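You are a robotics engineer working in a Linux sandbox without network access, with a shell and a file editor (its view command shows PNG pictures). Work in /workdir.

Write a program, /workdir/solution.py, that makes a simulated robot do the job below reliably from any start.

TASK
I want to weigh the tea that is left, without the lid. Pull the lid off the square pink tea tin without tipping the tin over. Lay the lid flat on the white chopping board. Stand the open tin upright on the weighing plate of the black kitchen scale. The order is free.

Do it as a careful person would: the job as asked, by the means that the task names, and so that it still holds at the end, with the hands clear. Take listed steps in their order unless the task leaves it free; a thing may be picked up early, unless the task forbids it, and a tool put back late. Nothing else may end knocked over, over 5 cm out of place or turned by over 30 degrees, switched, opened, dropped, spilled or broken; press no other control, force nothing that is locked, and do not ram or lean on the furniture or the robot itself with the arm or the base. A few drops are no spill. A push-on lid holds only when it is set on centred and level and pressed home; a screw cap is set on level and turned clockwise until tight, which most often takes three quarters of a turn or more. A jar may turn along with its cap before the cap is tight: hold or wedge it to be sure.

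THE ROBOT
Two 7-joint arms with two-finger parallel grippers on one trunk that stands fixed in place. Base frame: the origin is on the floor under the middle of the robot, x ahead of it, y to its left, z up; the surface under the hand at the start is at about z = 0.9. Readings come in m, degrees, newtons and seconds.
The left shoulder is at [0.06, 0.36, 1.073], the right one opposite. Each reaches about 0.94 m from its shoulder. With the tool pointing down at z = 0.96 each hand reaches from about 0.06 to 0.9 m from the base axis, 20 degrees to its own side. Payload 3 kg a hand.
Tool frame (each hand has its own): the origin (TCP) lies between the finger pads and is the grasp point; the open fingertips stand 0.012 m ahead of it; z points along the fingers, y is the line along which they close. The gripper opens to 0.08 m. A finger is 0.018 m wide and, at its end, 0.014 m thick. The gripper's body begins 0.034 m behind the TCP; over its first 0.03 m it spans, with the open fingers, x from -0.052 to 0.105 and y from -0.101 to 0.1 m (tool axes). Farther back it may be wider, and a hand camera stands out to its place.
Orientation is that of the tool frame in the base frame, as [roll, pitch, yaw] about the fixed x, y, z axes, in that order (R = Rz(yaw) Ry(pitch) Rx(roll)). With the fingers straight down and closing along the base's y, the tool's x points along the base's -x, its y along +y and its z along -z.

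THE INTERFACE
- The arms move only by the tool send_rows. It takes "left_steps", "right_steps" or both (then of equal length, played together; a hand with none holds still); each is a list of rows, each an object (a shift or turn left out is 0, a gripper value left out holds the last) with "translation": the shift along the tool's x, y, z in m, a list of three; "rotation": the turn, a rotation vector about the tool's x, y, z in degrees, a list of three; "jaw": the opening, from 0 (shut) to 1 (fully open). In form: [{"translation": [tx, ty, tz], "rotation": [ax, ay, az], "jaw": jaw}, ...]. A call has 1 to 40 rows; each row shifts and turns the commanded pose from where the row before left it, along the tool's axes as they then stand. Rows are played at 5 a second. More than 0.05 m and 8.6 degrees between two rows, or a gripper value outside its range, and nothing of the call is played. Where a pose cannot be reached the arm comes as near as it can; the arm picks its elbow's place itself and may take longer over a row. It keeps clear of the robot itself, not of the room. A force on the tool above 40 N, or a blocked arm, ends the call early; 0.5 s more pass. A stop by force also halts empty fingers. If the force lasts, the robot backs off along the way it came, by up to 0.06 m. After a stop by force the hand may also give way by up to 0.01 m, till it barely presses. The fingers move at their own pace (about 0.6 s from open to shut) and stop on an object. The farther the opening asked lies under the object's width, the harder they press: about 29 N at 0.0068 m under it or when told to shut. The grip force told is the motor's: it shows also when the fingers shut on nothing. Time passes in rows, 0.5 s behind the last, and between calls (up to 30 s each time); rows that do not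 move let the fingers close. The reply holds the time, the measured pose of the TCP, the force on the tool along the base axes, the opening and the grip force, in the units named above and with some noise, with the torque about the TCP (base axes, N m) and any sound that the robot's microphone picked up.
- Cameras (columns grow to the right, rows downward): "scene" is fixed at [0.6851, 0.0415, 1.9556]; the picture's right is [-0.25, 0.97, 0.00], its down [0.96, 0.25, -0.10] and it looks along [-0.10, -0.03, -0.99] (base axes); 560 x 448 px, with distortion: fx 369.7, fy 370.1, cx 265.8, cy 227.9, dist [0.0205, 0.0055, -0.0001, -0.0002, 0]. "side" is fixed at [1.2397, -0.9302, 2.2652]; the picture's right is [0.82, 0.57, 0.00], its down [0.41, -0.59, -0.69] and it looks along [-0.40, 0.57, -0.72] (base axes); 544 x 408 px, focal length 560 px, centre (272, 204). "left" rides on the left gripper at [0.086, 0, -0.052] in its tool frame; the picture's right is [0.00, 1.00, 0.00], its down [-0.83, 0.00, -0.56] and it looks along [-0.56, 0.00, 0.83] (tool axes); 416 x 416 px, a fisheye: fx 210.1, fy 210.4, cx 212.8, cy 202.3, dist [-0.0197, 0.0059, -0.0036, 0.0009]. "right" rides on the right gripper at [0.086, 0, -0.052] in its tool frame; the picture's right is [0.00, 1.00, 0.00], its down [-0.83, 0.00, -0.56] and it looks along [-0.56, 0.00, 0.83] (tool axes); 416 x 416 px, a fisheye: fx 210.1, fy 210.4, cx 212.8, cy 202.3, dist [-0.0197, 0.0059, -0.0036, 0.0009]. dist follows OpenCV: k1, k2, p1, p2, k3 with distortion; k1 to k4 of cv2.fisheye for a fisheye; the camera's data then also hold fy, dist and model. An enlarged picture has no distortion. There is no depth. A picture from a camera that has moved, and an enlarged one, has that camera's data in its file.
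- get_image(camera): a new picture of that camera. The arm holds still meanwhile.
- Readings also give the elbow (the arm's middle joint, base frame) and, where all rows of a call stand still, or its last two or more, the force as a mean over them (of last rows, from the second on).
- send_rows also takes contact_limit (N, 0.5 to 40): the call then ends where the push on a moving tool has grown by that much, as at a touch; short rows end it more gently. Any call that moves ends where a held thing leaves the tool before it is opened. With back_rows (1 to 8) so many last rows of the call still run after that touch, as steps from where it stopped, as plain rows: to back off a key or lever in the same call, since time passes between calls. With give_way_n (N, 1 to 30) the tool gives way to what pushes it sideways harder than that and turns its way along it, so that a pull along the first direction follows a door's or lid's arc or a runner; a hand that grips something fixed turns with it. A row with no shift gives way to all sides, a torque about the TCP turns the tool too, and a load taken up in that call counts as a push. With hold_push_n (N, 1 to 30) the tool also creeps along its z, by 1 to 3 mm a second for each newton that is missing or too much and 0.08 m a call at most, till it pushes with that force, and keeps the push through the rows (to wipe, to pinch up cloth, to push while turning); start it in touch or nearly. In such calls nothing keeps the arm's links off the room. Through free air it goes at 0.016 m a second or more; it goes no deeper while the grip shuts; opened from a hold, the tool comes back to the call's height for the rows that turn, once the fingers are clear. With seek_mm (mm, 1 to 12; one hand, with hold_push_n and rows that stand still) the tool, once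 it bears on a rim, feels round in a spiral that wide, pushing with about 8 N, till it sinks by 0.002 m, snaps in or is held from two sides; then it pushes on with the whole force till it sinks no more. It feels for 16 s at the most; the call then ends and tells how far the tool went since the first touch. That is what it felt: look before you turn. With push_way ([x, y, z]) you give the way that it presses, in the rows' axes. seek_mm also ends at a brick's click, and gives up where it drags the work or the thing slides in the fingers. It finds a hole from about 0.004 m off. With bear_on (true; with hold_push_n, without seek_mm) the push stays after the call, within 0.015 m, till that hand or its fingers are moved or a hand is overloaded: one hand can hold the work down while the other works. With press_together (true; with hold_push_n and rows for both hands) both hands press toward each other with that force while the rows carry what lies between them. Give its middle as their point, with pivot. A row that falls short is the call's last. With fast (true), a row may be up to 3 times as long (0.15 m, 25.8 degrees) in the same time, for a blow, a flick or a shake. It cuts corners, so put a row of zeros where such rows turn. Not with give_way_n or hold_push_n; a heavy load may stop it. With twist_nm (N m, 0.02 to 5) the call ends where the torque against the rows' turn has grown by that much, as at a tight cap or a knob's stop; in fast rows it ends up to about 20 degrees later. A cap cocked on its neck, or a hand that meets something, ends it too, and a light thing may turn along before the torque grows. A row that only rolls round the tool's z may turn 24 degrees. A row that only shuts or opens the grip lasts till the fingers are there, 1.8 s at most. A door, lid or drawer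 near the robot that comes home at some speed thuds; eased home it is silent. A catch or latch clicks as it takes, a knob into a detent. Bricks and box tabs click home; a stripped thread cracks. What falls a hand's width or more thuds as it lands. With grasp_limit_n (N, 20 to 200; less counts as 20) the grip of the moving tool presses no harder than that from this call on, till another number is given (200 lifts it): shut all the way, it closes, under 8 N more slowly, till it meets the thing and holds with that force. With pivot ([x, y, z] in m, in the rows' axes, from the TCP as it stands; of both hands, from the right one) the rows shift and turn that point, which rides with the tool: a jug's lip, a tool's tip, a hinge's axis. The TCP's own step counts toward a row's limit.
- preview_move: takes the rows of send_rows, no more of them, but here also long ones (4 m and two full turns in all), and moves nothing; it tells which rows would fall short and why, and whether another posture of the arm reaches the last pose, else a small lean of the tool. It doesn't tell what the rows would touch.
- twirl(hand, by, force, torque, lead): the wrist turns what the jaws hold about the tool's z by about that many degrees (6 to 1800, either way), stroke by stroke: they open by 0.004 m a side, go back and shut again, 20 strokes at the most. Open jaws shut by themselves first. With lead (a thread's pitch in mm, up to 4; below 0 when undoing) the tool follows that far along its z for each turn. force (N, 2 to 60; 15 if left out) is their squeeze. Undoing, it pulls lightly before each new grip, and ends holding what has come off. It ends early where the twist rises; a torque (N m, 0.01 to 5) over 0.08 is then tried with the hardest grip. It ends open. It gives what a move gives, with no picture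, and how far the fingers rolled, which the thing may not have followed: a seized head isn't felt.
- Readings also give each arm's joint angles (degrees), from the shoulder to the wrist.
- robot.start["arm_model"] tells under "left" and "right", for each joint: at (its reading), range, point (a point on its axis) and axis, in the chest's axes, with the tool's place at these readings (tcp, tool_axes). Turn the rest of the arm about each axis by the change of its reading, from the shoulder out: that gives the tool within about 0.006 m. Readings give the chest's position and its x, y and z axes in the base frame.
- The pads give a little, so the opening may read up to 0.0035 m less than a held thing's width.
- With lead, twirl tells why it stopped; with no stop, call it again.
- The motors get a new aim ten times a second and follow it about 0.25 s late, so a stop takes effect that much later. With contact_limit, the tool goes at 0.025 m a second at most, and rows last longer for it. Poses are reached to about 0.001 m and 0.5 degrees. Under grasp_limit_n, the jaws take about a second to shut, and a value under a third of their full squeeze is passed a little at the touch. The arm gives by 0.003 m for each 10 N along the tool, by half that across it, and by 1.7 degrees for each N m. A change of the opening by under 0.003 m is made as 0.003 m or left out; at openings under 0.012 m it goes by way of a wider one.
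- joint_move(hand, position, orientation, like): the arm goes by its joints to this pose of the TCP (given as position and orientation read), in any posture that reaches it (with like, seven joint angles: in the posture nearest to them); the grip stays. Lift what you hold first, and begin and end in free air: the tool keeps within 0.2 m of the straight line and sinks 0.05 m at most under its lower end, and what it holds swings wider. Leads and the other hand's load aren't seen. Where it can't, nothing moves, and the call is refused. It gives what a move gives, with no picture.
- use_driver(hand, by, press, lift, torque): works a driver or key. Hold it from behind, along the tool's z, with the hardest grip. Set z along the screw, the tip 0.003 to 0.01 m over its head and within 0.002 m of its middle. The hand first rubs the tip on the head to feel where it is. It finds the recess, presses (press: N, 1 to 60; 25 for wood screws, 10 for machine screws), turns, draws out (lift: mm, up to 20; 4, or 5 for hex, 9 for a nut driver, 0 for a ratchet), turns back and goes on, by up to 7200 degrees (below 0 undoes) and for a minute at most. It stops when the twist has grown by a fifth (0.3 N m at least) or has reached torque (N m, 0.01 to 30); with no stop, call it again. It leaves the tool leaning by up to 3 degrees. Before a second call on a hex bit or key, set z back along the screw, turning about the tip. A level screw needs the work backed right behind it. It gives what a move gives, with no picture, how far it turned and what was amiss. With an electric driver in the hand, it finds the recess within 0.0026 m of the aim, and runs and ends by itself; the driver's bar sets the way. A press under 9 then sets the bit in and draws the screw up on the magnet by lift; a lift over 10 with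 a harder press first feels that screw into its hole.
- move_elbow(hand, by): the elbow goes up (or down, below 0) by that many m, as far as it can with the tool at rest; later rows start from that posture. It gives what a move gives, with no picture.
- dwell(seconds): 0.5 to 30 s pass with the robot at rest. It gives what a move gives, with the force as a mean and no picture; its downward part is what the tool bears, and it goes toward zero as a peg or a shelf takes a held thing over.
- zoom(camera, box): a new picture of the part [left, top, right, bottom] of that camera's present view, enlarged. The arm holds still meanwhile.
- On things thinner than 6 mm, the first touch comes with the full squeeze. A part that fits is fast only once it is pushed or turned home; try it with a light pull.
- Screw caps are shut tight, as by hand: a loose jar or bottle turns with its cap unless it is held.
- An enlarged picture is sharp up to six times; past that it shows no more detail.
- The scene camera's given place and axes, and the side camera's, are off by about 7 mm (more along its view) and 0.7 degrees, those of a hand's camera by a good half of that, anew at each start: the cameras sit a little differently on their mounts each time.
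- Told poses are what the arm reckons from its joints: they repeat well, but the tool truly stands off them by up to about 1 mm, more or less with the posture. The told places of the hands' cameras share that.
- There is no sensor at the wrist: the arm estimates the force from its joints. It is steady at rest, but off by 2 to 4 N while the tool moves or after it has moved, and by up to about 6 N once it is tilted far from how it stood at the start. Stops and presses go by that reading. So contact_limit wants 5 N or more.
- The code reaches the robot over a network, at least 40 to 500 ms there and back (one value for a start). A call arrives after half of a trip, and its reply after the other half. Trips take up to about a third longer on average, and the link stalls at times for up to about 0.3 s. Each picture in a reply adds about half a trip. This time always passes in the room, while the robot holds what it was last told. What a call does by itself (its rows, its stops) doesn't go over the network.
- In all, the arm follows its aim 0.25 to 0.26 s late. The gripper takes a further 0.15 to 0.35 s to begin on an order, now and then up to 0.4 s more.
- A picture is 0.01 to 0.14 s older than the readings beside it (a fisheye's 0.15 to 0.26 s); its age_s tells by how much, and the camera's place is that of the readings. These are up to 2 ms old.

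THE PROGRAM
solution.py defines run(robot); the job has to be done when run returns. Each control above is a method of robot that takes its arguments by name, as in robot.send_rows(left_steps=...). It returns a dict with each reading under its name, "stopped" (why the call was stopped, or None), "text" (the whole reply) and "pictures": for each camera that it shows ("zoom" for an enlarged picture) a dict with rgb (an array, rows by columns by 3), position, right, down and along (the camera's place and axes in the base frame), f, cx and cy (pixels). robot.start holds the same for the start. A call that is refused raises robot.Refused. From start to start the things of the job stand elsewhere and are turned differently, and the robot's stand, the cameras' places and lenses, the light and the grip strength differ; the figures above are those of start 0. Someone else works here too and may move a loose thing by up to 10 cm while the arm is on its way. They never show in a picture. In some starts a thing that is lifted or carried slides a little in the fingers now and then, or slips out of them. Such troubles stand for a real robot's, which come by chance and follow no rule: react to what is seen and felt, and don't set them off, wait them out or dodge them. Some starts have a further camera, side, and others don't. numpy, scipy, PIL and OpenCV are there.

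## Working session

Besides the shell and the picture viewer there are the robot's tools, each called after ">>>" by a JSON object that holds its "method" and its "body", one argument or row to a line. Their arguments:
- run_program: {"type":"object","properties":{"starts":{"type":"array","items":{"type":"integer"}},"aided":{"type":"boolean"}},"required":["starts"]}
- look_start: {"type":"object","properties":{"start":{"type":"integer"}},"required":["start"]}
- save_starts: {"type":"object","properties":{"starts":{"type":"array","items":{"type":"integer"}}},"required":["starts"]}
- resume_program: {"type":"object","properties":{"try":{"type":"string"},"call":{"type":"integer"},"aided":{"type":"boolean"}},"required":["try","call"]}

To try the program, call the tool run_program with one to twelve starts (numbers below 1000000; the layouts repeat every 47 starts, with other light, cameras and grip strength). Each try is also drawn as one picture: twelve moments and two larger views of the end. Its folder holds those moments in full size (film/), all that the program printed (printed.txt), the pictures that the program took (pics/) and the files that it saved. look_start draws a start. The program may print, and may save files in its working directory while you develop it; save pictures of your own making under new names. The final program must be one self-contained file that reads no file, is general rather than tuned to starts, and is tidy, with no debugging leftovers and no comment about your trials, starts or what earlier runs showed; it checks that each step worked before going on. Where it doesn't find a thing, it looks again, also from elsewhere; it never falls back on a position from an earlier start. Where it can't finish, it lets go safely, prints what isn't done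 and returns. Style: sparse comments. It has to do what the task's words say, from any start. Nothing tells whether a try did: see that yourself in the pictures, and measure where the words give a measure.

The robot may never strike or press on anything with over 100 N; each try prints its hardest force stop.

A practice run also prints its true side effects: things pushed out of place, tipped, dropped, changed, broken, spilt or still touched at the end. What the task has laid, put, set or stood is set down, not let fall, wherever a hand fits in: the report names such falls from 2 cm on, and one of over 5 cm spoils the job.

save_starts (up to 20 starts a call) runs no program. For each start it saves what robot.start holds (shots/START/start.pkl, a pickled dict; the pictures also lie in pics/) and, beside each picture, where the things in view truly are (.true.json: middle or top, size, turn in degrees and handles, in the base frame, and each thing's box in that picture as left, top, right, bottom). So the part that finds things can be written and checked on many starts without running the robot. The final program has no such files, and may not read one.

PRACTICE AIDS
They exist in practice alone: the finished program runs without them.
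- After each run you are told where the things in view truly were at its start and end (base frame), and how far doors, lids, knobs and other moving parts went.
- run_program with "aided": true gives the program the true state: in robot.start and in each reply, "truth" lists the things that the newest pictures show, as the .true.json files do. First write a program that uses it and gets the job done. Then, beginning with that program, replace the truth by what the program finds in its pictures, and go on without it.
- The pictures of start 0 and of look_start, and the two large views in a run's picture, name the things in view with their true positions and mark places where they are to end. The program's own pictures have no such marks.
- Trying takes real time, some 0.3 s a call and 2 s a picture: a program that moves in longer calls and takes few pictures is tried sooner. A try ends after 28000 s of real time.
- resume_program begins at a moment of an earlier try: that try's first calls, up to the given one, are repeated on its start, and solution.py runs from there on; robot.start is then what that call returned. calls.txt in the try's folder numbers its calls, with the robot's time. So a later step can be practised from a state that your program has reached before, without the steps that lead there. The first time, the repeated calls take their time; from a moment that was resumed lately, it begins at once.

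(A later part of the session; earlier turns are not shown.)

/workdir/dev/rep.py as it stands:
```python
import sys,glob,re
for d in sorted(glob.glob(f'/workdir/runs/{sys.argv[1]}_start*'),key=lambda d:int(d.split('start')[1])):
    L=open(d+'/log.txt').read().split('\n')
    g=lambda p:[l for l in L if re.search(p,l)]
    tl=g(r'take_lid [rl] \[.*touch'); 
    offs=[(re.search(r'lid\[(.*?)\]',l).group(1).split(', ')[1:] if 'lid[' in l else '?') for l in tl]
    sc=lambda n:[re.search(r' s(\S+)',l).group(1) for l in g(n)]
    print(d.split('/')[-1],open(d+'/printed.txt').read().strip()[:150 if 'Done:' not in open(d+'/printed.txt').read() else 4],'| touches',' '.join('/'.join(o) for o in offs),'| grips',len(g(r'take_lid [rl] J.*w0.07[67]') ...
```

>>> {"method": "run_program", "body": {
  "starts": [171,34,67,84,86,76],
  "aided": true
}}

```text
start 171: the program ran to its end; ended at 307 s after 196 calls; force stops 0; side effects: none; picture: runs/028_start171/film.png
truly, at the start (base frame, m): tea tin middle [0.615, 0.087, 0.956], turned -35.0 degrees; lid middle [0.615, 0.087, 1.007], turned -35.0 degrees; chopping board top [0.326, 0.462, 0.912], turned 42.0 degrees; kitchen scale pan top [0.464, 0.749, 0.918], turned -41.0 degrees; kitchen scale tare button middle [0.437, 0.635, 0.919], slid to -0.0 (shut 0.0, open 0.002); chopping board middle [0.326, 0.462, 0.906], turned 42.0 degrees; teaspoon middle [0.624, 0.462, 0.907], turned 35.0 degrees; kitchen scale middle [0.452, 0.736, 0.909], turned -41.0 degrees; cream china bowl middle [0.708, 0.558, 0.919], turned -45.0 degrees; deep china bowl middle [0.693, 0.393, 0.926], turned -45.0 degrees; smoked glass bowl middle [0.776, 0.481, 0.926], turned -45.0 degrees
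truly, at the end (base frame, m): tea tin middle [0.467, 0.739, 0.974], turned 3.0 degrees; lid middle [0.341, 0.448, 0.921], turned -47.0 degrees; chopping board top [0.326, 0.462, 0.912], turned 42.0 degrees; kitchen scale pan top [0.464, 0.749, 0.918], turned -41.0 degrees; ladle middle [0.328, 0.845, 0.93], turned 43.0 degrees; kitchen scale middle [0.452, 0.736, 0.909], turned -41.0 degrees; kitchen scale tare button middle [0.437, 0.635, 0.919], slid to -0.0 (shut 0.0, open 0.002); food tub lid middle [0.35, 1.022, 0.97], turned -45.0 degrees; food tub middle [0.35, 1.022, 0.935], turned -45.0 degrees
truly, parts that move: kitchen scale tare button slides from 0 (shut) to 2 (open) mm: -0 at the start, -0 to -0 on the way, -0 at the end; top counter drawer slides from 0 (shut) to 475 (open) mm: 0 at the start, 0 to 0 on the way, 0 at the end; second counter drawer slides from 0 (shut) to 475 (open) mm: 0 at the start, 0 to 0 on the way, 0 at the end; window handle turns from 0 (shut) to 90 (open) degrees: 0 at the start, 0 to 0 on the way, 0 at the end
Done: the open tin stands on the scale and the lid lies on the board.

start 34: the program ran to its end; ended at 302 s after 177 calls; force stops 0; side effects: none; picture: runs/028_start34/film.png
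truly, at the start (base frame, m): tea tin middle [0.486, -0.297, 0.956], turned -146.0 degrees; lid middle [0.486, -0.297, 1.007], turned -146.0 degrees; chopping board top [0.571, 0.109, 0.912], turned -86.0 degrees; kitchen scale pan top [0.858, 0.201, 0.918], turned -86.0 degrees; chopping board middle [0.571, 0.109, 0.906], turned -86.0 degrees; kitchen scale tare button middle [0.758, 0.139, 0.919], slid to -0.0 (shut 0.0, open 0.002); kitchen scale middle [0.84, 0.2, 0.909], turned -86.0 degrees; teaspoon middle [0.768, -0.115, 0.907], turned -10.0 degrees
truly, at the end (base frame, m): tea tin middle [0.852, 0.192, 0.974], turned -130.0 degrees; lid middle [0.572, 0.102, 0.921], turned -176.0 degrees; chopping board top [0.571, 0.109, 0.912], turned -86.0 degrees; kitchen scale pan top [0.858, 0.201, 0.918], turned -86.0 degrees; spoon middle [0.732, -0.465, 0.909], turned 85.0 degrees
truly, parts that move: kitchen scale tare button slides from 0 (shut) to 2 (open) mm: -0 at the start, -0 to -0 on the way, -0 at the end; top counter drawer slides from 0 (shut) to 475 (open) mm: 0 at the start, 0 to 0 on the way, 0 at the end; second counter drawer slides from 0 (shut) to 475 (open) mm: 0 at the start, 0 to 0 on the way, 0 at the end
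Done: the open tin stands on the scale and the lid lies on the board.

start 67: the program ran to its end; ended at 210 s after 128 calls; force stops 0; side effects: none; picture: runs/028_start67/film.png
truly, at the start (base frame, m): tea tin middle [0.512, -0.376, 0.956], turned 50.0 degrees; lid middle [0.512, -0.376, 1.007], turned 50.0 degrees; chopping board top [0.539, -0.014, 0.912], turned -76.0 degrees; kitchen scale pan top [0.858, 0.201, 0.918], turned -86.0 degrees; chopping board middle [0.539, -0.014, 0.906], turned -76.0 degrees; kitchen scale tare button middle [0.758, 0.139, 0.919], slid to -0.0 (shut 0.0, open 0.002); teaspoon middle [0.768, -0.115, 0.907], turned -10.0 degrees; spoon middle [0.732, -0.465, 0.909], turned 85.0 degrees; deep china bowl middle [0.768, -0.212, 0.926], turned -90.0 degrees; glass sugar bowl middle [0.82, -0.338, 0.926], turned -90.0 degrees; kitchen scale middle [0.84, 0.2, 0.909], turned -86.0 degrees; cream china bowl middle [0.895, -0.106, 0.919], turned -90.0 degrees
truly, at the end (base frame, m): tea tin middle [0.856, 0.195, 0.974], turned 140.0 degrees; lid middle [0.538, -0.002, 0.921], turned 103.0 degrees; chopping board top [0.539, -0.014, 0.912], turned -76.0 degrees; kitchen scale pan top [0.858, 0.201, 0.918], turned -86.0 degrees; spoon middle [0.732, -0.465, 0.909], turned 85.0 degrees
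truly, parts that move: kitchen scale tare button slides from 0 (shut) to 2 (open) mm: -0 at the start, -0 to -0 on the way, -0 at the end
Done: the open tin stands on the scale and the lid lies on the board.

start 84: the program ran to its end; ended at 289 s after 170 calls; force stops 0; side effects: none; picture: runs/028_start84/film.png
truly, at the start (base frame, m): tea tin middle [0.654, -0.26, 0.956], turned 6.0 degrees; lid middle [0.654, -0.26, 1.007], turned 6.0 degrees; chopping board top [0.609, 0.167, 0.912], turned 90.0 degrees; kitchen scale pan top [0.858, 0.201, 0.918], turned -86.0 degrees; chopping board middle [0.609, 0.167, 0.906], turned 90.0 degrees; deep china bowl middle [0.768, -0.212, 0.926], turned -90.0 degrees; spoon middle [0.732, -0.465, 0.909], turned 85.0 degrees; glass sugar bowl middle [0.82, -0.339, 0.926], turned -90.0 degrees; kitchen scale tare button middle [0.758, 0.139, 0.919], slid to -0.0 (shut 0.0, open 0.002); teaspoon middle [0.768, -0.115, 0.907], turned -10.0 degrees; fluted glass bowl middle [0.859, -0.444, 0.928], turned -90.0 degrees
truly, at the end (base frame, m): tea tin middle [0.858, 0.201, 0.974], turned 50.0 degrees; lid middle [0.589, 0.18, 0.921], turned 1.0 degrees; chopping board top [0.609, 0.167, 0.912], turned 90.0 degrees; kitchen scale pan top [0.858, 0.201, 0.918], turned -86.0 degrees; spoon middle [0.732, -0.465, 0.909], turned 85.0 degrees
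truly, parts that move: kitchen scale tare button slides from 0 (shut) to 2 (open) mm: -0 at the start, -0 to -0 on the way, -0 at the end
Done: the open tin stands on the scale and the lid lies on the board.

start 86: the program ran to its end; ended at 356 s after 189 calls; force stops 0; side effects: none; picture: runs/028_start86/film.png
truly, at the start (base frame, m): tea tin middle [0.519, -0.131, 0.956], turned 155.0 degrees; lid middle [0.519, -0.131, 1.007], turned 155.0 degrees; chopping board top [0.546, 0.363, 0.912], turned -78.0 degrees; kitchen scale pan top [0.858, 0.251, 0.918], turned -86.0 degrees; deep china bowl middle [0.768, -0.162, 0.926], turned -90.0 degrees; chopping board middle [0.546, 0.363, 0.906], turned -78.0 degrees; glass sugar bowl middle [0.82, -0.289, 0.926], turned -90.0 degrees; teaspoon middle [0.768, -0.065, 0.907], turned -10.0 degrees; kitchen scale tare button middle [0.758, 0.189, 0.919], slid to -0.0 (shut 0.0, open 0.002); smoked glass bowl middle [0.889, -0.159, 0.926], turned -90.0 degrees; saffron box lid middle [0.897, -0.249, 0.93], turned -92.0 degrees; spoon middle [0.732, -0.415, 0.909], turned 85.0 degrees; saffron box middle [0.896, -0.248, 0.925], turned -92.0 degrees; grape middle [0.928, -0.212, 0.927], turned -90.0 degrees; grape middle [0.935, -0.234, 0.933], turned -90.0 degrees; cream china bowl middle [0.895, -0.057, 0.919], turned -90.0 degrees
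truly, at the end (base frame, m): tea tin middle [0.854, 0.247, 0.974], turned -130.0 degrees; lid middle [0.551, 0.363, 0.921], turned -167.0 degrees; chopping board top [0.546, 0.363, 0.912], turned -78.0 degrees; kitchen scale pan top [0.858, 0.251, 0.918], turned -86.0 degrees; chopping board middle [0.546, 0.363, 0.906], turned -78.0 degrees
truly, parts that move: kitchen scale tare button slides from 0 (shut) to 2 (open) mm: -0 at the start, -0 to -0 on the way, -0 at the end
Done: the open tin stands on the scale and the lid lies on the board.

start 76: the program ran to its end; ended at 274 s after 154 calls; force stops 0; side effects: none; picture: runs/028_start76/film.png
truly, at the start (base frame, m): tea tin middle [0.517, -0.381, 0.956], turned -18.0 degrees; lid middle [0.517, -0.381, 1.007], turned -18.0 degrees; chopping board top [0.546, 0.315, 0.912], turned 97.0 degrees; kitchen scale pan top [0.858, 0.201, 0.918], turned -86.0 degrees; kitchen scale tare button middle [0.758, 0.139, 0.919], slid to -0.0 (shut 0.0, open 0.002); chopping board middle [0.546, 0.315, 0.906], turned 97.0 degrees; kitchen scale middle [0.84, 0.2, 0.909], turned -86.0 degrees; ladle middle [0.83, 0.365, 0.93], turned -2.0 degrees; teaspoon middle [0.768, -0.115, 0.907], turned -10.0 degrees
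truly, at the end (base frame, m): tea tin middle [0.854, 0.198, 0.974], turned 50.0 degrees; lid middle [0.545, 0.319, 0.921], turned 7.0 degrees; chopping board top [0.546, 0.315, 0.912], turned 97.0 degrees; kitchen scale pan top [0.858, 0.201, 0.918], turned -86.0 degrees; window handle middle [0.724, 0.779, 1.447], turned to 0.0 degrees (shut 0.0, open 90.0); chopping board middle [0.546, 0.315, 0.906], turned 97.0 degrees; spoon middle [0.732, -0.465, 0.909], turned 85.0 degrees
truly, parts that move: kitchen scale tare button slides from 0 (shut) to 2 (open) mm: -0 at the start, -0 to -0 on the way, -0 at the end; window handle turns from 0 (shut) to 90 (open) degrees: 0 at the start, 0 to 0 on the way, 0 at the end; top counter drawer slides from 0 (shut) to 475 (open) mm: 0 at the start, 0 to 0 on the way, 0 at the end; second counter drawer slides from 0 (shut) to 475 (open) mm: 0 at the start, 0 to 0 on the way, 0 at the end
Done: the open tin stands on the scale and the lid lies on the board.
```

```bash
cd /workdir; python3 dev/rep.py 028 | cut -c1-230; grep -E 'SHORT|LIMIT' runs/028_*/log.txt | cut -c6-140 | head -8; grep -h FRAME runs/028_*/log.txt | tr '\n' ' '; grep -E 'lift_lid_aside' runs/028_*/log.txt | grep pop | cut -c6-110; cp dev/main.py solution.py; md5sum solution.py
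```

```text
028_start34 Done | touches 1.2/21.6 2.7/21.6 1.8/21.5 0.5/18.6 1.1/20.9 | grips 3 lidslips 2 regrips 1 
   board 0.98 0.98 0.98 0.89 0.98 0.98 scale 0.92 0.94 0.93 0.95 0.82 0.78 mount 872 959 minfit 0.36 short 0 limit 0 stops []
028_start67 Done | touches 0.9/18.1 0.3/18.6 | grips 2 lidslips 0 regrips 0 
   board 0.94 0.94 0.93 0.98 0.93 scale 0.83 0.80 0.79 0.91 0.66 0.69 mount 1007 724 minfit 0.70 short 1 limit 0 stops []
028_start76 Done | touches -1.6/21.4 -0.3/18.7 0.8/18.5 1.0/18.7 | grips 3 lidslips 0 regrips 0 
   board 0.97 0.97 0.97 0.86 0.98 0.97 scale 0.94 0.95 0.96 0.94 0.79 0.77 mount 789 1391 minfit 0.64 short 0 limit 0 stops []
028_start84 Done | touches -1.3/20.7 -1.2/18.0 -0.6/18.0 | grips 3 lidslips 1 regrips 1 
   board 0.98 0.98 0.98 0.98 0.98 scale 0.88 0.91 0.90 0.84 0.73 0.70 0.67 0.43 0.92 mount 577 1184 minfit 0.27 short 0 limit 0 stops []
028_start86 Done | touches 0.8/18.5 1.0/18.6 -0.7/18.5 -0.7/18.4 | grips 4 lidslips 1 regrips 1 
   board 0.89 0.92 0.89 0.86 0.48 0.95 0.90 scale 0.94 0.94 0.95 0.94 0.80 0.81 mount 1063 1236 minfit 0.08 short 0 limit 0 stops []
028_start171 Done | touches 1.1/18.0 0.3/18.1 -0.3/18.4 0.1/18.4 | grips 4 lidslips 1 regrips 1 
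   board 0.93 0.96 0.95 0.57 0.50 0.97 0.96 scale 0.52 0.58 0.39 0.58 0.90 0.94 0.94 0.89 0.85 0.84 mount 832 872 minfit 0.67 short 0 limit 4 stops []
028_start171/log.txt:286.4 lay_lid l [0.5594, 0.0655, 0.9496] w0.077 lid[-0.3, 0.3, 18.6]t0 LIMIT q4 2  
028_start171/log.txt:288.4 lay_lid/release_lid l [0.5593, 0.0654, 0.9394] w0.077 lid[0.5, -0.3, 18.4]t0 LIMIT q4 2 touch 
028_start171/log.txt:289.7 lay_lid/release_lid l J[0.5593, 0.0654, 0.9395] w0.08 lid[0.5, -0.3, 18.5]t0 LIMIT q4 2  
028_start171/log.txt:291.4 lay_lid/release_lid l [0.5593, 0.0656, 0.9595] w0.08 lid[0.3, -0.4, 38.5]t0 LIMIT q4 3  
028_start67/log.txt:SHORT left [0.55, 0.45, 1.2] 4mm 1deg
FRAME 0 FRAME 40 FRAME 46 FRAME 0 FRAME 4 FRAME 0 FRAME 4 FRAME 0 FRAME 4 FRAME 0 FRAME 4 FRAME 0 FRAME 4 028_start171/log.txt:102.8 open_tin/pull_lid/lift_lid_aside r [0.4873, -0.3896, 1.0528] w0.077 lid[-10.6,
028_start34/log.txt:119.7 open_tin/pull_lid/lift_lid_aside r [0.4965, -0.2827, 1.0538] w0.0767 lid[-11.4,
028_start67/log.txt:88.0 open_tin/pull_lid/lift_lid_aside r [0.4954, -0.3225, 1.0537] w0.0767 lid[-13.2, 
028_start76/log.txt:107.7 open_tin/pull_lid/lift_lid_aside r [0.4964, -0.2816, 1.0539] w0.0769 lid[-10.3,
028_start84/log.txt:113.4 open_tin/pull_lid/lift_lid_aside r [0.5543, -0.2324, 1.0522] w0.077 lid[-12.2, 
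028_start86/log.txt:100.2 open_tin/pull_lid/lift_lid_aside r [0.5094, -0.2234, 1.0529] w0.0768 lid[-12.3,
2e155a863ac3fae655a6930e72abd43e  solution.py
```

```bash
cd /workdir; sed -n 1,36p solution.py; awk '/^class Job/,/# -- the open tin/' solution.py | sed -n '1,150p'
```

```text
"""Pulls the lid off the tea tin, stands the tin on the scale and lays the lid on the chopping board.

The right hand takes the lid by its top plate, which only just fits the jaws, so both hand cameras
are first calibrated on the counter's pattern. The left hand holds and carries the tin from the side.
Places are in the base frame, turned so that x runs into the counter.
"""
import itertools
from collections import namedtuple

import cv2
import numpy as np
from scipy import fft
from scipy.ndimage import gaussian_filter
from scipy.optimize import least_squares
from scipy.spatial.transform import Rotation

UP = np.array([0.0, 0.0, 1.0])
COUNTER, BOARD_TOP, SCALE_TOP = 0.900, 0.912, 0.918
TIN_HEIGHT, TIN_BEAD, CLOSED_TOP = 0.113, 0.094, 1.016
LID_HEIGHT = 0.018
BOARD_MIDDLE = 0.16, 0.08                  # where the lid's centre may lie
RESTING_TOPS = CLOSED_TOP, COUNTER + LID_HEIGHT, BOARD_TOP + LID_HEIGHT
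PLATE_OFFSET = 0.018                       # the weighing plate lies behind the scale's middle
ENTRY = 0.19                               # from just before the scale to the plate's middle
CAMERA = 0.075                             # from the TCP to a good view, along the tool's x
LID_GRIP = 0.0095                          # TCP over the lid's top
TIN_GRIP = np.array([-0.010, 0.0, 0.071])  # TCP from the tin's foot: ahead, left, up
OPEN, NARROW, SPREAD = 0.08, 0.03, 0.07    # jaw openings; the last two for gripping from inside
REACH = 0.29, 0.76                         # from the shoulder, with the fingers pointing down

Shape = namedtuple('Shape', 'length width radius shade step')
Found = namedtuple('Found', 'centre yaw score')
Tin = namedtuple('Tin', 'foot axes score')


class Unfinished(Exception):
class Job:
    def __init__(self, robot):
        self.link = Link(robot)
        self.left = Hand(self.link, 'left', 1, [
            ((0.58, 0.2, 1.3), downward(0, 12)), ((0.7, 0.25, 1.17), downward(-20, -15)),
            ((0.55, 0.3, 1.2), downward(-70, 0, -25))])
        self.right = Hand(self.link, 'right', -1, [
            ((0.54, -0.2, 1.25), downward(95, -10)), ((0.52, -0.3, 1.2), downward(45, -15)),
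            ((0.58, -0.33, 1.17), downward(-10, -10))])
        self.board = self.scale = self.lid = self.tin = self.hold = None

    @property
    def plate(self):
        return self.scale.centre + PLATE_OFFSET * spin(self.scale.yaw)[:, 0]

    def make_room_for(self, hand):
        other = self.right if hand is self.left else self.left
        if not other.holds:
            other.park()

    def views(self, hand):
        self.make_room_for(hand)
        yield from hand.look_around()
        yield View(self.link.picture('scene'))

    def turn_frame(self, yaw):
        self.link.frame = spin(yaw)
        for hand in (self.left, self.right):
            hand.target = hand.position, hand.axes

    def face_counter(self):
        """Looks ahead and to both sides for the scale, whose front tells how the counter runs."""
        for guess in (0, 40, -40):
            self.turn_frame(guess)
            for scale in map(find_scale, self.views(self.left)):
                if scale.score > 0.75:
                    self.turn_frame(guess + scale.yaw)
                    self.scale = Found(scale.centre @ spin(scale.yaw), 0, scale.score)
                    return
        raise Unfinished('the scale was not found')

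    def survey(self):
        for_board, for_scale = itertools.tee(self.views(self.left))
        self.board = first_seen(find_board, for_board, self.board, 'chopping board')
        self.scale = first_seen(find_scale, for_scale, self.scale, 'scale')

    def clear_spots(self, leftmost):
        """Places beside the board, on the strip of counter in front of the scale."""
        strip = grid((self.plate[0] - 0.37, -0.45), (self.plate[0] - 0.3, leftmost), 0.01, 0).reshape(-1, 3)
        spots = [spot for spot in strip if clearance(spot, self.board, BOARD) > 0.09]
        if not spots:
            raise Unfinished('there is no room beside the board')
        return spots

    def heading_at(self, foot):
        """Which way the left hand points with the tin there; near its shoulder it has to point more across."""
        shoulder = self.left.shoulder
        across = np.interp(apart(foot, shoulder), (0.35, 0.5, 0.6), (70, 32, 25))
        planned = np.interp(apart(foot, self.plate), (0, ENTRY, 0.45), (-44, -54, -92))
        return min(planned, heading_of(foot - shoulder) - across)

    # -- the lid

    def spot_lid(self, hand, centre, yaw, heights):
        """Looks for the lid from straight above a place, where it shows no glare."""
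        axes = downward(yaw)
        hand.travel(at_height(centre - CAMERA * axes[:, 0], max(centre[2] + 0.115, 1.06)), axes)
        view = hand.look()
        return view, find_lid(view, heights, centre[:2] - 0.12, centre[:2] + 0.12)

    def view_lid(self, hand, lid):
        """Measures the lid closely; None if it isn't there."""
        yaw = hand.lid_yaw
        for _ in range(3):
            yaw = squared_to(lid.yaw, yaw)
            if apart(lid.centre - CAMERA * downward(yaw)[:, 0], hand.shoulder) > REACH[1]:
                yaw += hand.lid_yaw
            view, lid = self.spot_lid(hand, lid.centre, yaw, [lid.centre[2]])
            if lid.score < 0.55:
                return None
            lid = measure_lid(view, lid)
            lid = lid._replace(yaw=squared_to(lid.yaw, yaw))
            if not COUNTER < lid.centre[2] < CLOSED_TOP + 0.04:
                return None
            if lid.score > 0.6 and apart(lid.centre, view.place) < 0.028 and abs(lid.yaw - yaw) < 15:
                return lid
        return None

    def seek_lid(self, hands, heights):
        """Looks for the lid where it was last, and then from elsewhere; gives the first hand that reaches it."""
        def guesses():
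            if self.lid:
                yield self.lid
            for view in itertools.chain(*map(self.views, hands)):
                guess = find_lid(view, heights, (0.33, -0.65), (self.scale.centre[0] - 0.05, 0.5))
                if guess.score > 0.55:
                    yield guess

        for guess in guesses():
            hand = next((hand for hand in hands if hand.reaches(guess.centre)), None)
            if hand:
                self.make_room_for(hand)
                self.lid = self.view_lid(hand, guess)
                if self.lid:
                    return hand
        raise Unfinished('the lid was not found within reach')

    def take_lid(self, hand, heights, offset=0.0):
        """Lowers the open jaws round the lid's top plate; where a fingertip lands on it, aims anew."""
        for attempt in range(10):
            if attempt:
                self.seek_lid([hand], heights)
            lid = self.lid
            flat = resting_top(lid)
            if not flat and lid.centre[2] < CLOSED_TOP - 0.05 and self.reach_into_lid(hand, lid):
                return
            axes = downward(lid.yaw)
            spot = at_height(lid.centre, flat or lid.centre[2]) + axes @ [offset, hand.aim, 0]
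            hand.travel(spot + 0.027 * UP, axes)
            hand.move(spot + 0.022 * UP, axes)
            if hand.move(spot - 0.003 * UP, axes, speed=0.01, touch=6):
                continue
            landed = (hand.position - lid.centre) @ axes[:, 1]
            too_high = spot[2] + LID_GRIP + (0.0012 if flat else 0.006)
            side = hand.feel_side() if hand.position[2] > too_high else 0
            if not side or hand.position[2] < too_high:
                hand.jaws(0.068)
            if side or not hand.holds:
                hand.aim = np.clip(landed - 0.0014 * (side or (-1) ** attempt), -0.005, 0.005)
            if hand.holds:
                return
            hand.jaws(OPEN)
        raise Unfinished('the lid could not be gripped')

    def reach_into_lid(self, hand, lid):
        """Spreads the fingers inside a lid that lies open side up; False where they meet its top instead."""
        hand.jaws(NARROW)
        hand.travel(lid.centre + 0.03 * UP, downward(lid.yaw))
        hand.move(lid.centre - 0.02 * UP, speed=0.015, touch=6)
        if hand.position[2] < lid.centre[2]:
            hand.jaws(SPREAD)
            if hand.holds:
                return True
        hand.move(lid.centre + 0.03 * UP)
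        hand.jaws(OPEN)
        return False

    def release_lid(self, hand, top):
        """Sets down what the hand still holds by the lid, with the lid's top at that height, and lets go."""
        if hand.holds:
```

```bash
cd /workdir; md5sum solution.py dev/main.py; wc -l solution.py; ls runs | tail -8; sed -n 1,330p solution.py
```

```text
2e155a863ac3fae655a6930e72abd43e  solution.py
2e155a863ac3fae655a6930e72abd43e  dev/main.py
1036 solution.py
026_start79
027_start124
028_start171
028_start34
028_start67
028_start76
028_start84
028_start86
"""Pulls the lid off the tea tin, stands the tin on the scale and lays the lid on the chopping board.

The right hand takes the lid by its top plate, which only just fits the jaws, so both hand cameras
are first calibrated on the counter's pattern. The left hand holds and carries the tin from the side.
Places are in the base frame, turned so that x runs into the counter.
"""
import itertools
from collections import namedtuple

import cv2
import numpy as np
from scipy import fft
from scipy.ndimage import gaussian_filter
from scipy.optimize import least_squares
from scipy.spatial.transform import Rotation

UP = np.array([0.0, 0.0, 1.0])
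COUNTER, BOARD_TOP, SCALE_TOP = 0.900, 0.912, 0.918
TIN_HEIGHT, TIN_BEAD, CLOSED_TOP = 0.113, 0.094, 1.016
LID_HEIGHT = 0.018
BOARD_MIDDLE = 0.16, 0.08                  # where the lid's centre may lie
RESTING_TOPS = CLOSED_TOP, COUNTER + LID_HEIGHT, BOARD_TOP + LID_HEIGHT
PLATE_OFFSET = 0.018                       # the weighing plate lies behind the scale's middle
ENTRY = 0.19                               # from just before the scale to the plate's middle
CAMERA = 0.075                             # from the TCP to a good view, along the tool's x
LID_GRIP = 0.0095                          # TCP over the lid's top
TIN_GRIP = np.array([-0.010, 0.0, 0.071])  # TCP from the tin's foot: ahead, left, up
OPEN, NARROW, SPREAD = 0.08, 0.03, 0.07    # jaw openings; the last two for gripping from inside
REACH = 0.29, 0.76                         # from the shoulder, with the fingers pointing down

Shape = namedtuple('Shape', 'length width radius shade step')
Found = namedtuple('Found', 'centre yaw score')
Tin = namedtuple('Tin', 'foot axes score')


class Unfinished(Exception):
    pass


# ---------------------------------------------------------------- geometry

def turn(vector):
    return Rotation.from_rotvec(vector, degrees=True).as_matrix()


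def spin(yaw):
    return turn([0, 0, yaw])


def downward(yaw, pitch=0, roll=0):
    """Tool axes with the fingers pointing down."""
    return spin(yaw) @ turn([0, pitch, 0]) @ turn([roll, 0, 0]) @ np.diag([-1.0, 1.0, -1.0])


def sideways(heading, dip=0):
    """Tool axes with the fingers pointing along a heading and the camera on top."""
    return spin(heading) @ turn([0, dip, 0]) @ np.array([[0, 0, 1.0], [0, -1, 0], [1, 0, 0]])


def heading_of(vector):
    return np.degrees(np.arctan2(vector[1], vector[0]))


def squared_to(yaw, near):
    """The yaw nearest to another that a square can't tell from this one."""
    return near + (yaw - near + 45) % 90 - 45


def at_height(point, z):
    return np.array([point[0], point[1], z])


def apart(a, b):
    return np.hypot(a[0] - b[0], a[1] - b[1])


def clearance(point, thing, shape):
    """How far a point lies outside a thing's rectangle; below 0 inside."""
    beyond = np.abs((point - thing.centre) @ spin(thing.yaw))[:2] - np.array(shape[:2]) / 2
    return np.linalg.norm(np.maximum(beyond, 0)) + min(beyond.max(), 0)


def lean(tin):
    return np.degrees(np.arccos(min(tin.axes[2, 2], 1)))


def lowest(tin):
    return tin.foot[2] - 0.037 * np.abs(tin.axes[2, :2]).sum()


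def grid(low, high, step, z):
    x, y = np.meshgrid(np.arange(low[0], high[0], step), np.arange(low[1], high[1], step), indexing='ij')
    return np.dstack([x, y, np.full_like(x, z)])


def outline(length, width, radius, spacing):
    """Points round a rounded rectangle, with their outward normals."""
    points, normals = [], []
    half = np.array([length, width]) / 2 - radius
    for quarter, corner in enumerate([(1, 1), (-1, 1), (-1, -1), (1, -1)]):
        angles = np.pi / 2 * (quarter + np.linspace(0, 1, int(1.57 * radius / spacing) + 2))
        arc = np.column_stack([np.cos(angles), np.sin(angles)])
        arc, normal, run = arc[:-1], arc[-1], 2 * half[quarter % 2]
        along = np.linspace(0, run, int(run / spacing) + 1)[:-1, None] * [-normal[1], normal[0]]
        points += [half * corner + radius * arc, half * corner + radius * normal + along]
        normals += [arc, np.tile(normal, (len(along), 1))]
    return [np.pad(np.vstack(a), ((0, 0), (0, 1))) for a in (points, normals)]


# ---------------------------------------------------------------- cameras

class View:
    """A picture with its camera; mount is a correction (mm, degrees) in the camera's axes."""

    def __init__(self, picture, mount=np.zeros(6)):
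        self.rgb = picture['rgb'].astype(np.float32)
        self.fisheye = picture.get('model') == 'fisheye'
        self.dist = picture.get('dist', np.zeros(5))
        self.focal = np.array([picture['f'], picture.get('fy', picture['f'])])
        self.middle = np.array([picture['cx'], picture['cy']])
        self.told = np.array(picture['position']), np.column_stack([picture[k] for k in ('right', 'down', 'along')])
        self.place, self.axes = self.mounted(mount)

    def mounted(self, mount):
        place, axes = self.told
        return place + axes @ mount[:3] / 1000, axes @ turn(mount[3:])

    def project(self, points):
        local = (points - self.place) @ self.axes
        xy, z, k = local[..., :2], local[..., 2:], self.dist
        if self.fisheye:
            r = np.maximum(np.linalg.norm(xy, axis=-1, keepdims=True), 1e-9)
            a = np.minimum(np.arctan2(r, z), 1.5)
            xy = xy / r * a * np.polyval([k[3], k[2], k[1], k[0], 1], a * a)
        else:
            xy = np.clip(xy / np.maximum(z, 1e-3), -1.2, 1.2)
            xy = xy * np.polyval([k[4], k[1], k[0], 1], np.sum(xy * xy, -1, keepdims=True))
        return self.middle + self.focal * xy

    def shows(self, pixels, fingers=True):
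        """Which pixels show the room, rather than nothing or the hand itself."""
        u, v = pixels[..., 0], pixels[..., 1]
        rows, columns = self.rgb.shape[:2]
        inside = (u > 1) & (v > 1) & (u < columns - 2) & (v < rows - 2)
        if not self.fisheye:
            return inside
        u, v = np.abs(u - self.middle[0]), v - self.middle[1]
        finger = fingers & (u > 62) & (v > 42 + np.maximum(u - 115, 0) * 0.8)
        return inside & (np.hypot(u, v) < 208) & (v < 135 - 0.0012 * u * u) & ~finger

    def sample(self, image, points):
        pixels = self.project(points).astype(np.float32)
        return cv2.remap(image, pixels, None, cv2.INTER_LINEAR), self.shows(pixels)


def speckle(view, points):
    """The counter's pattern as seen from above, freed of the lighting."""
    grey, seen = view.sample(np.log(view.rgb.mean(2) + 12), points)
    offset = view.place - points
    seen &= np.linalg.norm(offset[..., :2], axis=2) < 1.3 * offset[..., 2]
    return cv2.GaussianBlur(grey, (0, 0), 1) - cv2.GaussianBlur(grey, (0, 0), 5), seen


def matches(first, second, reach, step=0.002, half=14):
    """Pairs of counter points, one by each view, that show the same patch."""
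    points = grid((0.35, -0.7), (1.15, 0.7), step, COUNTER)
    (a, in_a), (b, in_b) = speckle(first, points), speckle(second, points)
    both = cv2.erode((in_a & in_b).astype(np.uint8), np.ones((2 * half + 1,) * 2, np.uint8))
    wide, pairs = half + reach, []
    for i, j in itertools.product(*[range(wide, n - wide, 10) for n in a.shape]):
        if not both[i, j]:
            continue
        patch = a[i - half:i + half + 1, j - half:j + half + 1]
        score = cv2.matchTemplate(b[i - wide:i + wide + 1, j - wide:j + wide + 1], patch, cv2.TM_CCOEFF_NORMED)
        m, n = np.unravel_index(score.argmax(), score.shape)
        if score[m, n] < 0.7 or not (0 < m < 2 * reach and 0 < n < 2 * reach):
            continue
        peak = score[m - 1:m + 2, n - 1:n + 2]
        slope = np.array([peak[2, 1] - peak[0, 1], peak[1, 2] - peak[1, 0]]) / 2
        mixed = (peak[0, 0] + peak[2, 2] - peak[0, 2] - peak[2, 0]) / 4
        bend = -np.array([[np.diff(peak[:, 1], 2)[0], mixed], [mixed, np.diff(peak[1], 2)[0]]])
        if np.linalg.eigvalsh(bend)[0] > 0.04:
            shift = np.array([m, n]) - reach + np.linalg.solve(bend, slope)
            pairs.append([points[i, j], points[i, j] + np.append(shift * step, 0)])
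    return np.array(pairs).reshape(-1, 2, 3)


def find_mount(pictures):
    """The correction that makes a hand camera's views of the counter agree, and how many patches then do."""
    def landing(view, rays, guess):
        place, axes = view.mounted(guess)
        rays = rays @ axes.T
        return place[:2] + rays[:, :2] * (COUNTER - place[2]) / rays[:, 2:]

    def gaps(guess):
        return 1000 * np.vstack([landing(*a, guess) - landing(*b, guess) for a, b in sightings])

    mount = np.zeros(6)
    for reach, tolerances in ((12, (4, 1, 0.5)), (3, (0.5,))):
        sightings = []
        for pair in itertools.combinations([View(p, mount) for p in pictures], 2):
            points = matches(*pair, reach)
            sightings.append([(v, (points[:, i] - v.place) @ v.axes) for i, v in enumerate(pair)])
        for tolerance in tolerances:
            mount = least_squares(lambda g: np.append(gaps(g), g / [8, 8, 8, 1, 1, 1]), mount,
                                  loss='cauchy', f_scale=tolerance).x
    return mount, np.sum(np.linalg.norm(gaps(mount), axis=1) < 1)


# ---------------------------------------------------------------- finding things

def pinkness(rgb):
    return (rgb[..., 0] + rgb[..., 2] - 2 * rgb[..., 1]) / (rgb.sum(2) + 60)


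def lightness(rgb):
    return np.log(rgb.mean(2) + 12) / 3


def darkness(rgb):
    return -lightness(rgb)


LID = Shape(0.076, 0.076, 0.015, pinkness, 0.002)
BOARD = Shape(0.30, 0.20, 0.002, lightness, 0.003)
SCALE = Shape(0.22, 0.17, 0.018, darkness, 0.003)


def slopes(image, blur):
    image = cv2.GaussianBlur(image, (0, 0), blur)
    return np.gradient(image, axis=0) + 1j * np.gradient(image, axis=1)


def find_shape(view, shape, z, low, high, yaws):
    """The best place for a flat shape at height z; the score is the share of its outline that shows."""
    margin = np.hypot(shape.length, shape.width) / 2 + shape.step
    points = grid(np.subtract(low, margin), np.add(high, margin), shape.step, z)
    plan, seen = view.sample(shape.shade(view.rgb), points)
    slope = slopes(plan, 1)
    field = fft.fft2(seen * slope / np.hypot(np.abs(slope), 0.008), [fft.next_fast_len(n) for n in plan.shape])
    rim, normals = outline(*shape[:3], shape.step)
    edge = int(margin / shape.step)
    best = Found(None, 0, -1)
    for yaw in yaws:
        kernel = np.zeros_like(field)
        cells = np.round(rim @ spin(-yaw) / shape.step).astype(int)
        np.add.at(kernel, (cells[:, 0], cells[:, 1]), -normals @ spin(-yaw) @ [1, 1j, 0] / len(rim))
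        score = fft.ifft2(field * fft.fft2(kernel).conj()).real
        score = score[edge:plan.shape[0] - edge, edge:plan.shape[1] - edge]
        i, j = np.unravel_index(score.argmax(), score.shape)
        if score[i, j] > best.score:
            best = Found(points[i + edge, j + edge], yaw, score[i, j])
    return best


def find_board(view):
    return find_shape(view, BOARD, BOARD_TOP, (0.35, -0.25), (0.8, 0.5), range(0, 180, 3))


def find_scale(view):
    return find_shape(view, SCALE, SCALE_TOP, (0.6, -0.15), (1.05, 0.45), range(-60, 61, 2))


def find_lid(view, heights, low, high):
    return max((find_shape(view, LID, z, low, high, range(0, 90, 6)) for z in heights), key=lambda f: f.score)


def measure_lid(view, lid):
    """Fits the lid's outline closely, in a view from above; its apparent size gives its height."""
    centre, yaw = lid.centre, lid.yaw
    pink = view.rgb @ np.float32([1, -2, 1])
    for reach in (0.008, 0.004, 0.003, 0.003):
        rim, normals = [a @ spin(-yaw) for a in outline(*LID[:3], 0.002)]
        offsets = np.linspace(-reach, reach, 41)
        across, _ = view.sample(pink, centre + rim[:, None] + offsets[:, None] * normals[:, None])
        fall = -gaussian_filter(across, 1.5, order=(0, 1), mode=('wrap', 'nearest'))
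        weight = np.maximum(fall - 0.6 * fall.max(1, keepdims=True), 0) + 1e-9
        gaps = weight @ offsets / weight.sum(1)
        terms = np.column_stack([normals[:, :2], np.cross(rim, normals)[:, 2], np.ones(len(rim))])
        fit = least_squares(lambda p: 1000 * (terms @ p - gaps), np.zeros(4), loss='cauchy', f_scale=130 * reach)
        dx, dy, twist, growth = fit.x
        centre = view.place + (centre + [dx, dy, 0] - view.place) / (1 + 2 * growth / LID.width)
        yaw += np.degrees(twist)
    return Found(centre, yaw, np.mean(np.abs(fit.fun) < 0.8))


def tin_edges():
    """Points on the open tin's edges: place, tangent, wall normal and kind (0 rim, 1 ring, 2 flank)."""
    ring, normals = outline(0.073, 0.073, 0.015, 0.008)
    along, up, one = np.cross(UP, normals), np.tile(UP, (len(ring), 1)), np.ones(len(ring))
    rounded = np.abs(normals).max(1) < 0.99
    parts = [(ring + up * TIN_HEIGHT, along, normals, 0 * one)]
    parts += [[a[::2] for a in (ring + up * z, along, normals, one)] for z in (0.002, TIN_BEAD)]
    parts += [[a[rounded] for a in (ring + up * z, up, normals, 2 * one)] for z in (0.02, 0.05, 0.08)]
    return [np.concatenate(a) for a in zip(*parts)]


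def edge_field(view, blur):
    """The direction of the edges at each pixel, with doubled angles so that light and dark count alike."""
    slope = np.dstack([slopes(np.log(view.rgb[..., c] + 15), 0.8) for c in range(3)])
    strength = gaussian_filter((np.abs(slope) ** 2).mean(2), blur)
    return gaussian_filter((slope ** 2).mean(2), blur) / (strength + 0.035 ** 2 / blur)


def fit_tin(views, guess, spread, count=3000):
    """Searches round a guess for the open tin's pose; spread is in m and degrees, in the tin's axes."""
    points, tangents, normals, kind = tin_edges()

    def poses(shifts):
        axes = guess.axes @ turn(shifts[:, 3:])
        return guess.foot + (TIN_HEIGHT * UP + shifts[:, :3]) @ guess.axes.T - TIN_HEIGHT * axes[..., 2], axes

    def rate(shifts, view, field):
        feet, axes = poses(shifts)
        axes = axes.transpose(0, 2, 1)
        places = feet[:, None] + points @ axes
        sight = view.place - places
        facing = np.sum(normals @ axes * sight, 2) / np.linalg.norm(sight, axis=2)
        weight = np.select([kind == 0, kind == 1], [1, facing > 0.1], np.maximum(1 - np.abs(facing) / 0.3, 0))
        pixels = view.project(places)
        way = (view.project(places + 0.001 * tangents @ axes) - pixels) @ [1j, 1] + 1e-9
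        seen = view.shows(pixels, fingers=False)
        u, v = np.moveaxis(np.round(pixels * seen[..., None]).astype(int), 2, 0)
        match = -(field[v, u] * way.conj() / way).real
        return np.sum(weight * seen * match, 1) / np.sum(weight * (seen | (kind == 0)), 1)

    random = np.random.default_rng(0)
    shifts = random.normal(size=(count, 6)) * spread
    for blur, sizes in ((3, (200, 150, 100)), (2, (80, 60, 40)), (1, (30, 20, 15, 10))):
        fields = [edge_field(view, blur) for view in views]
```

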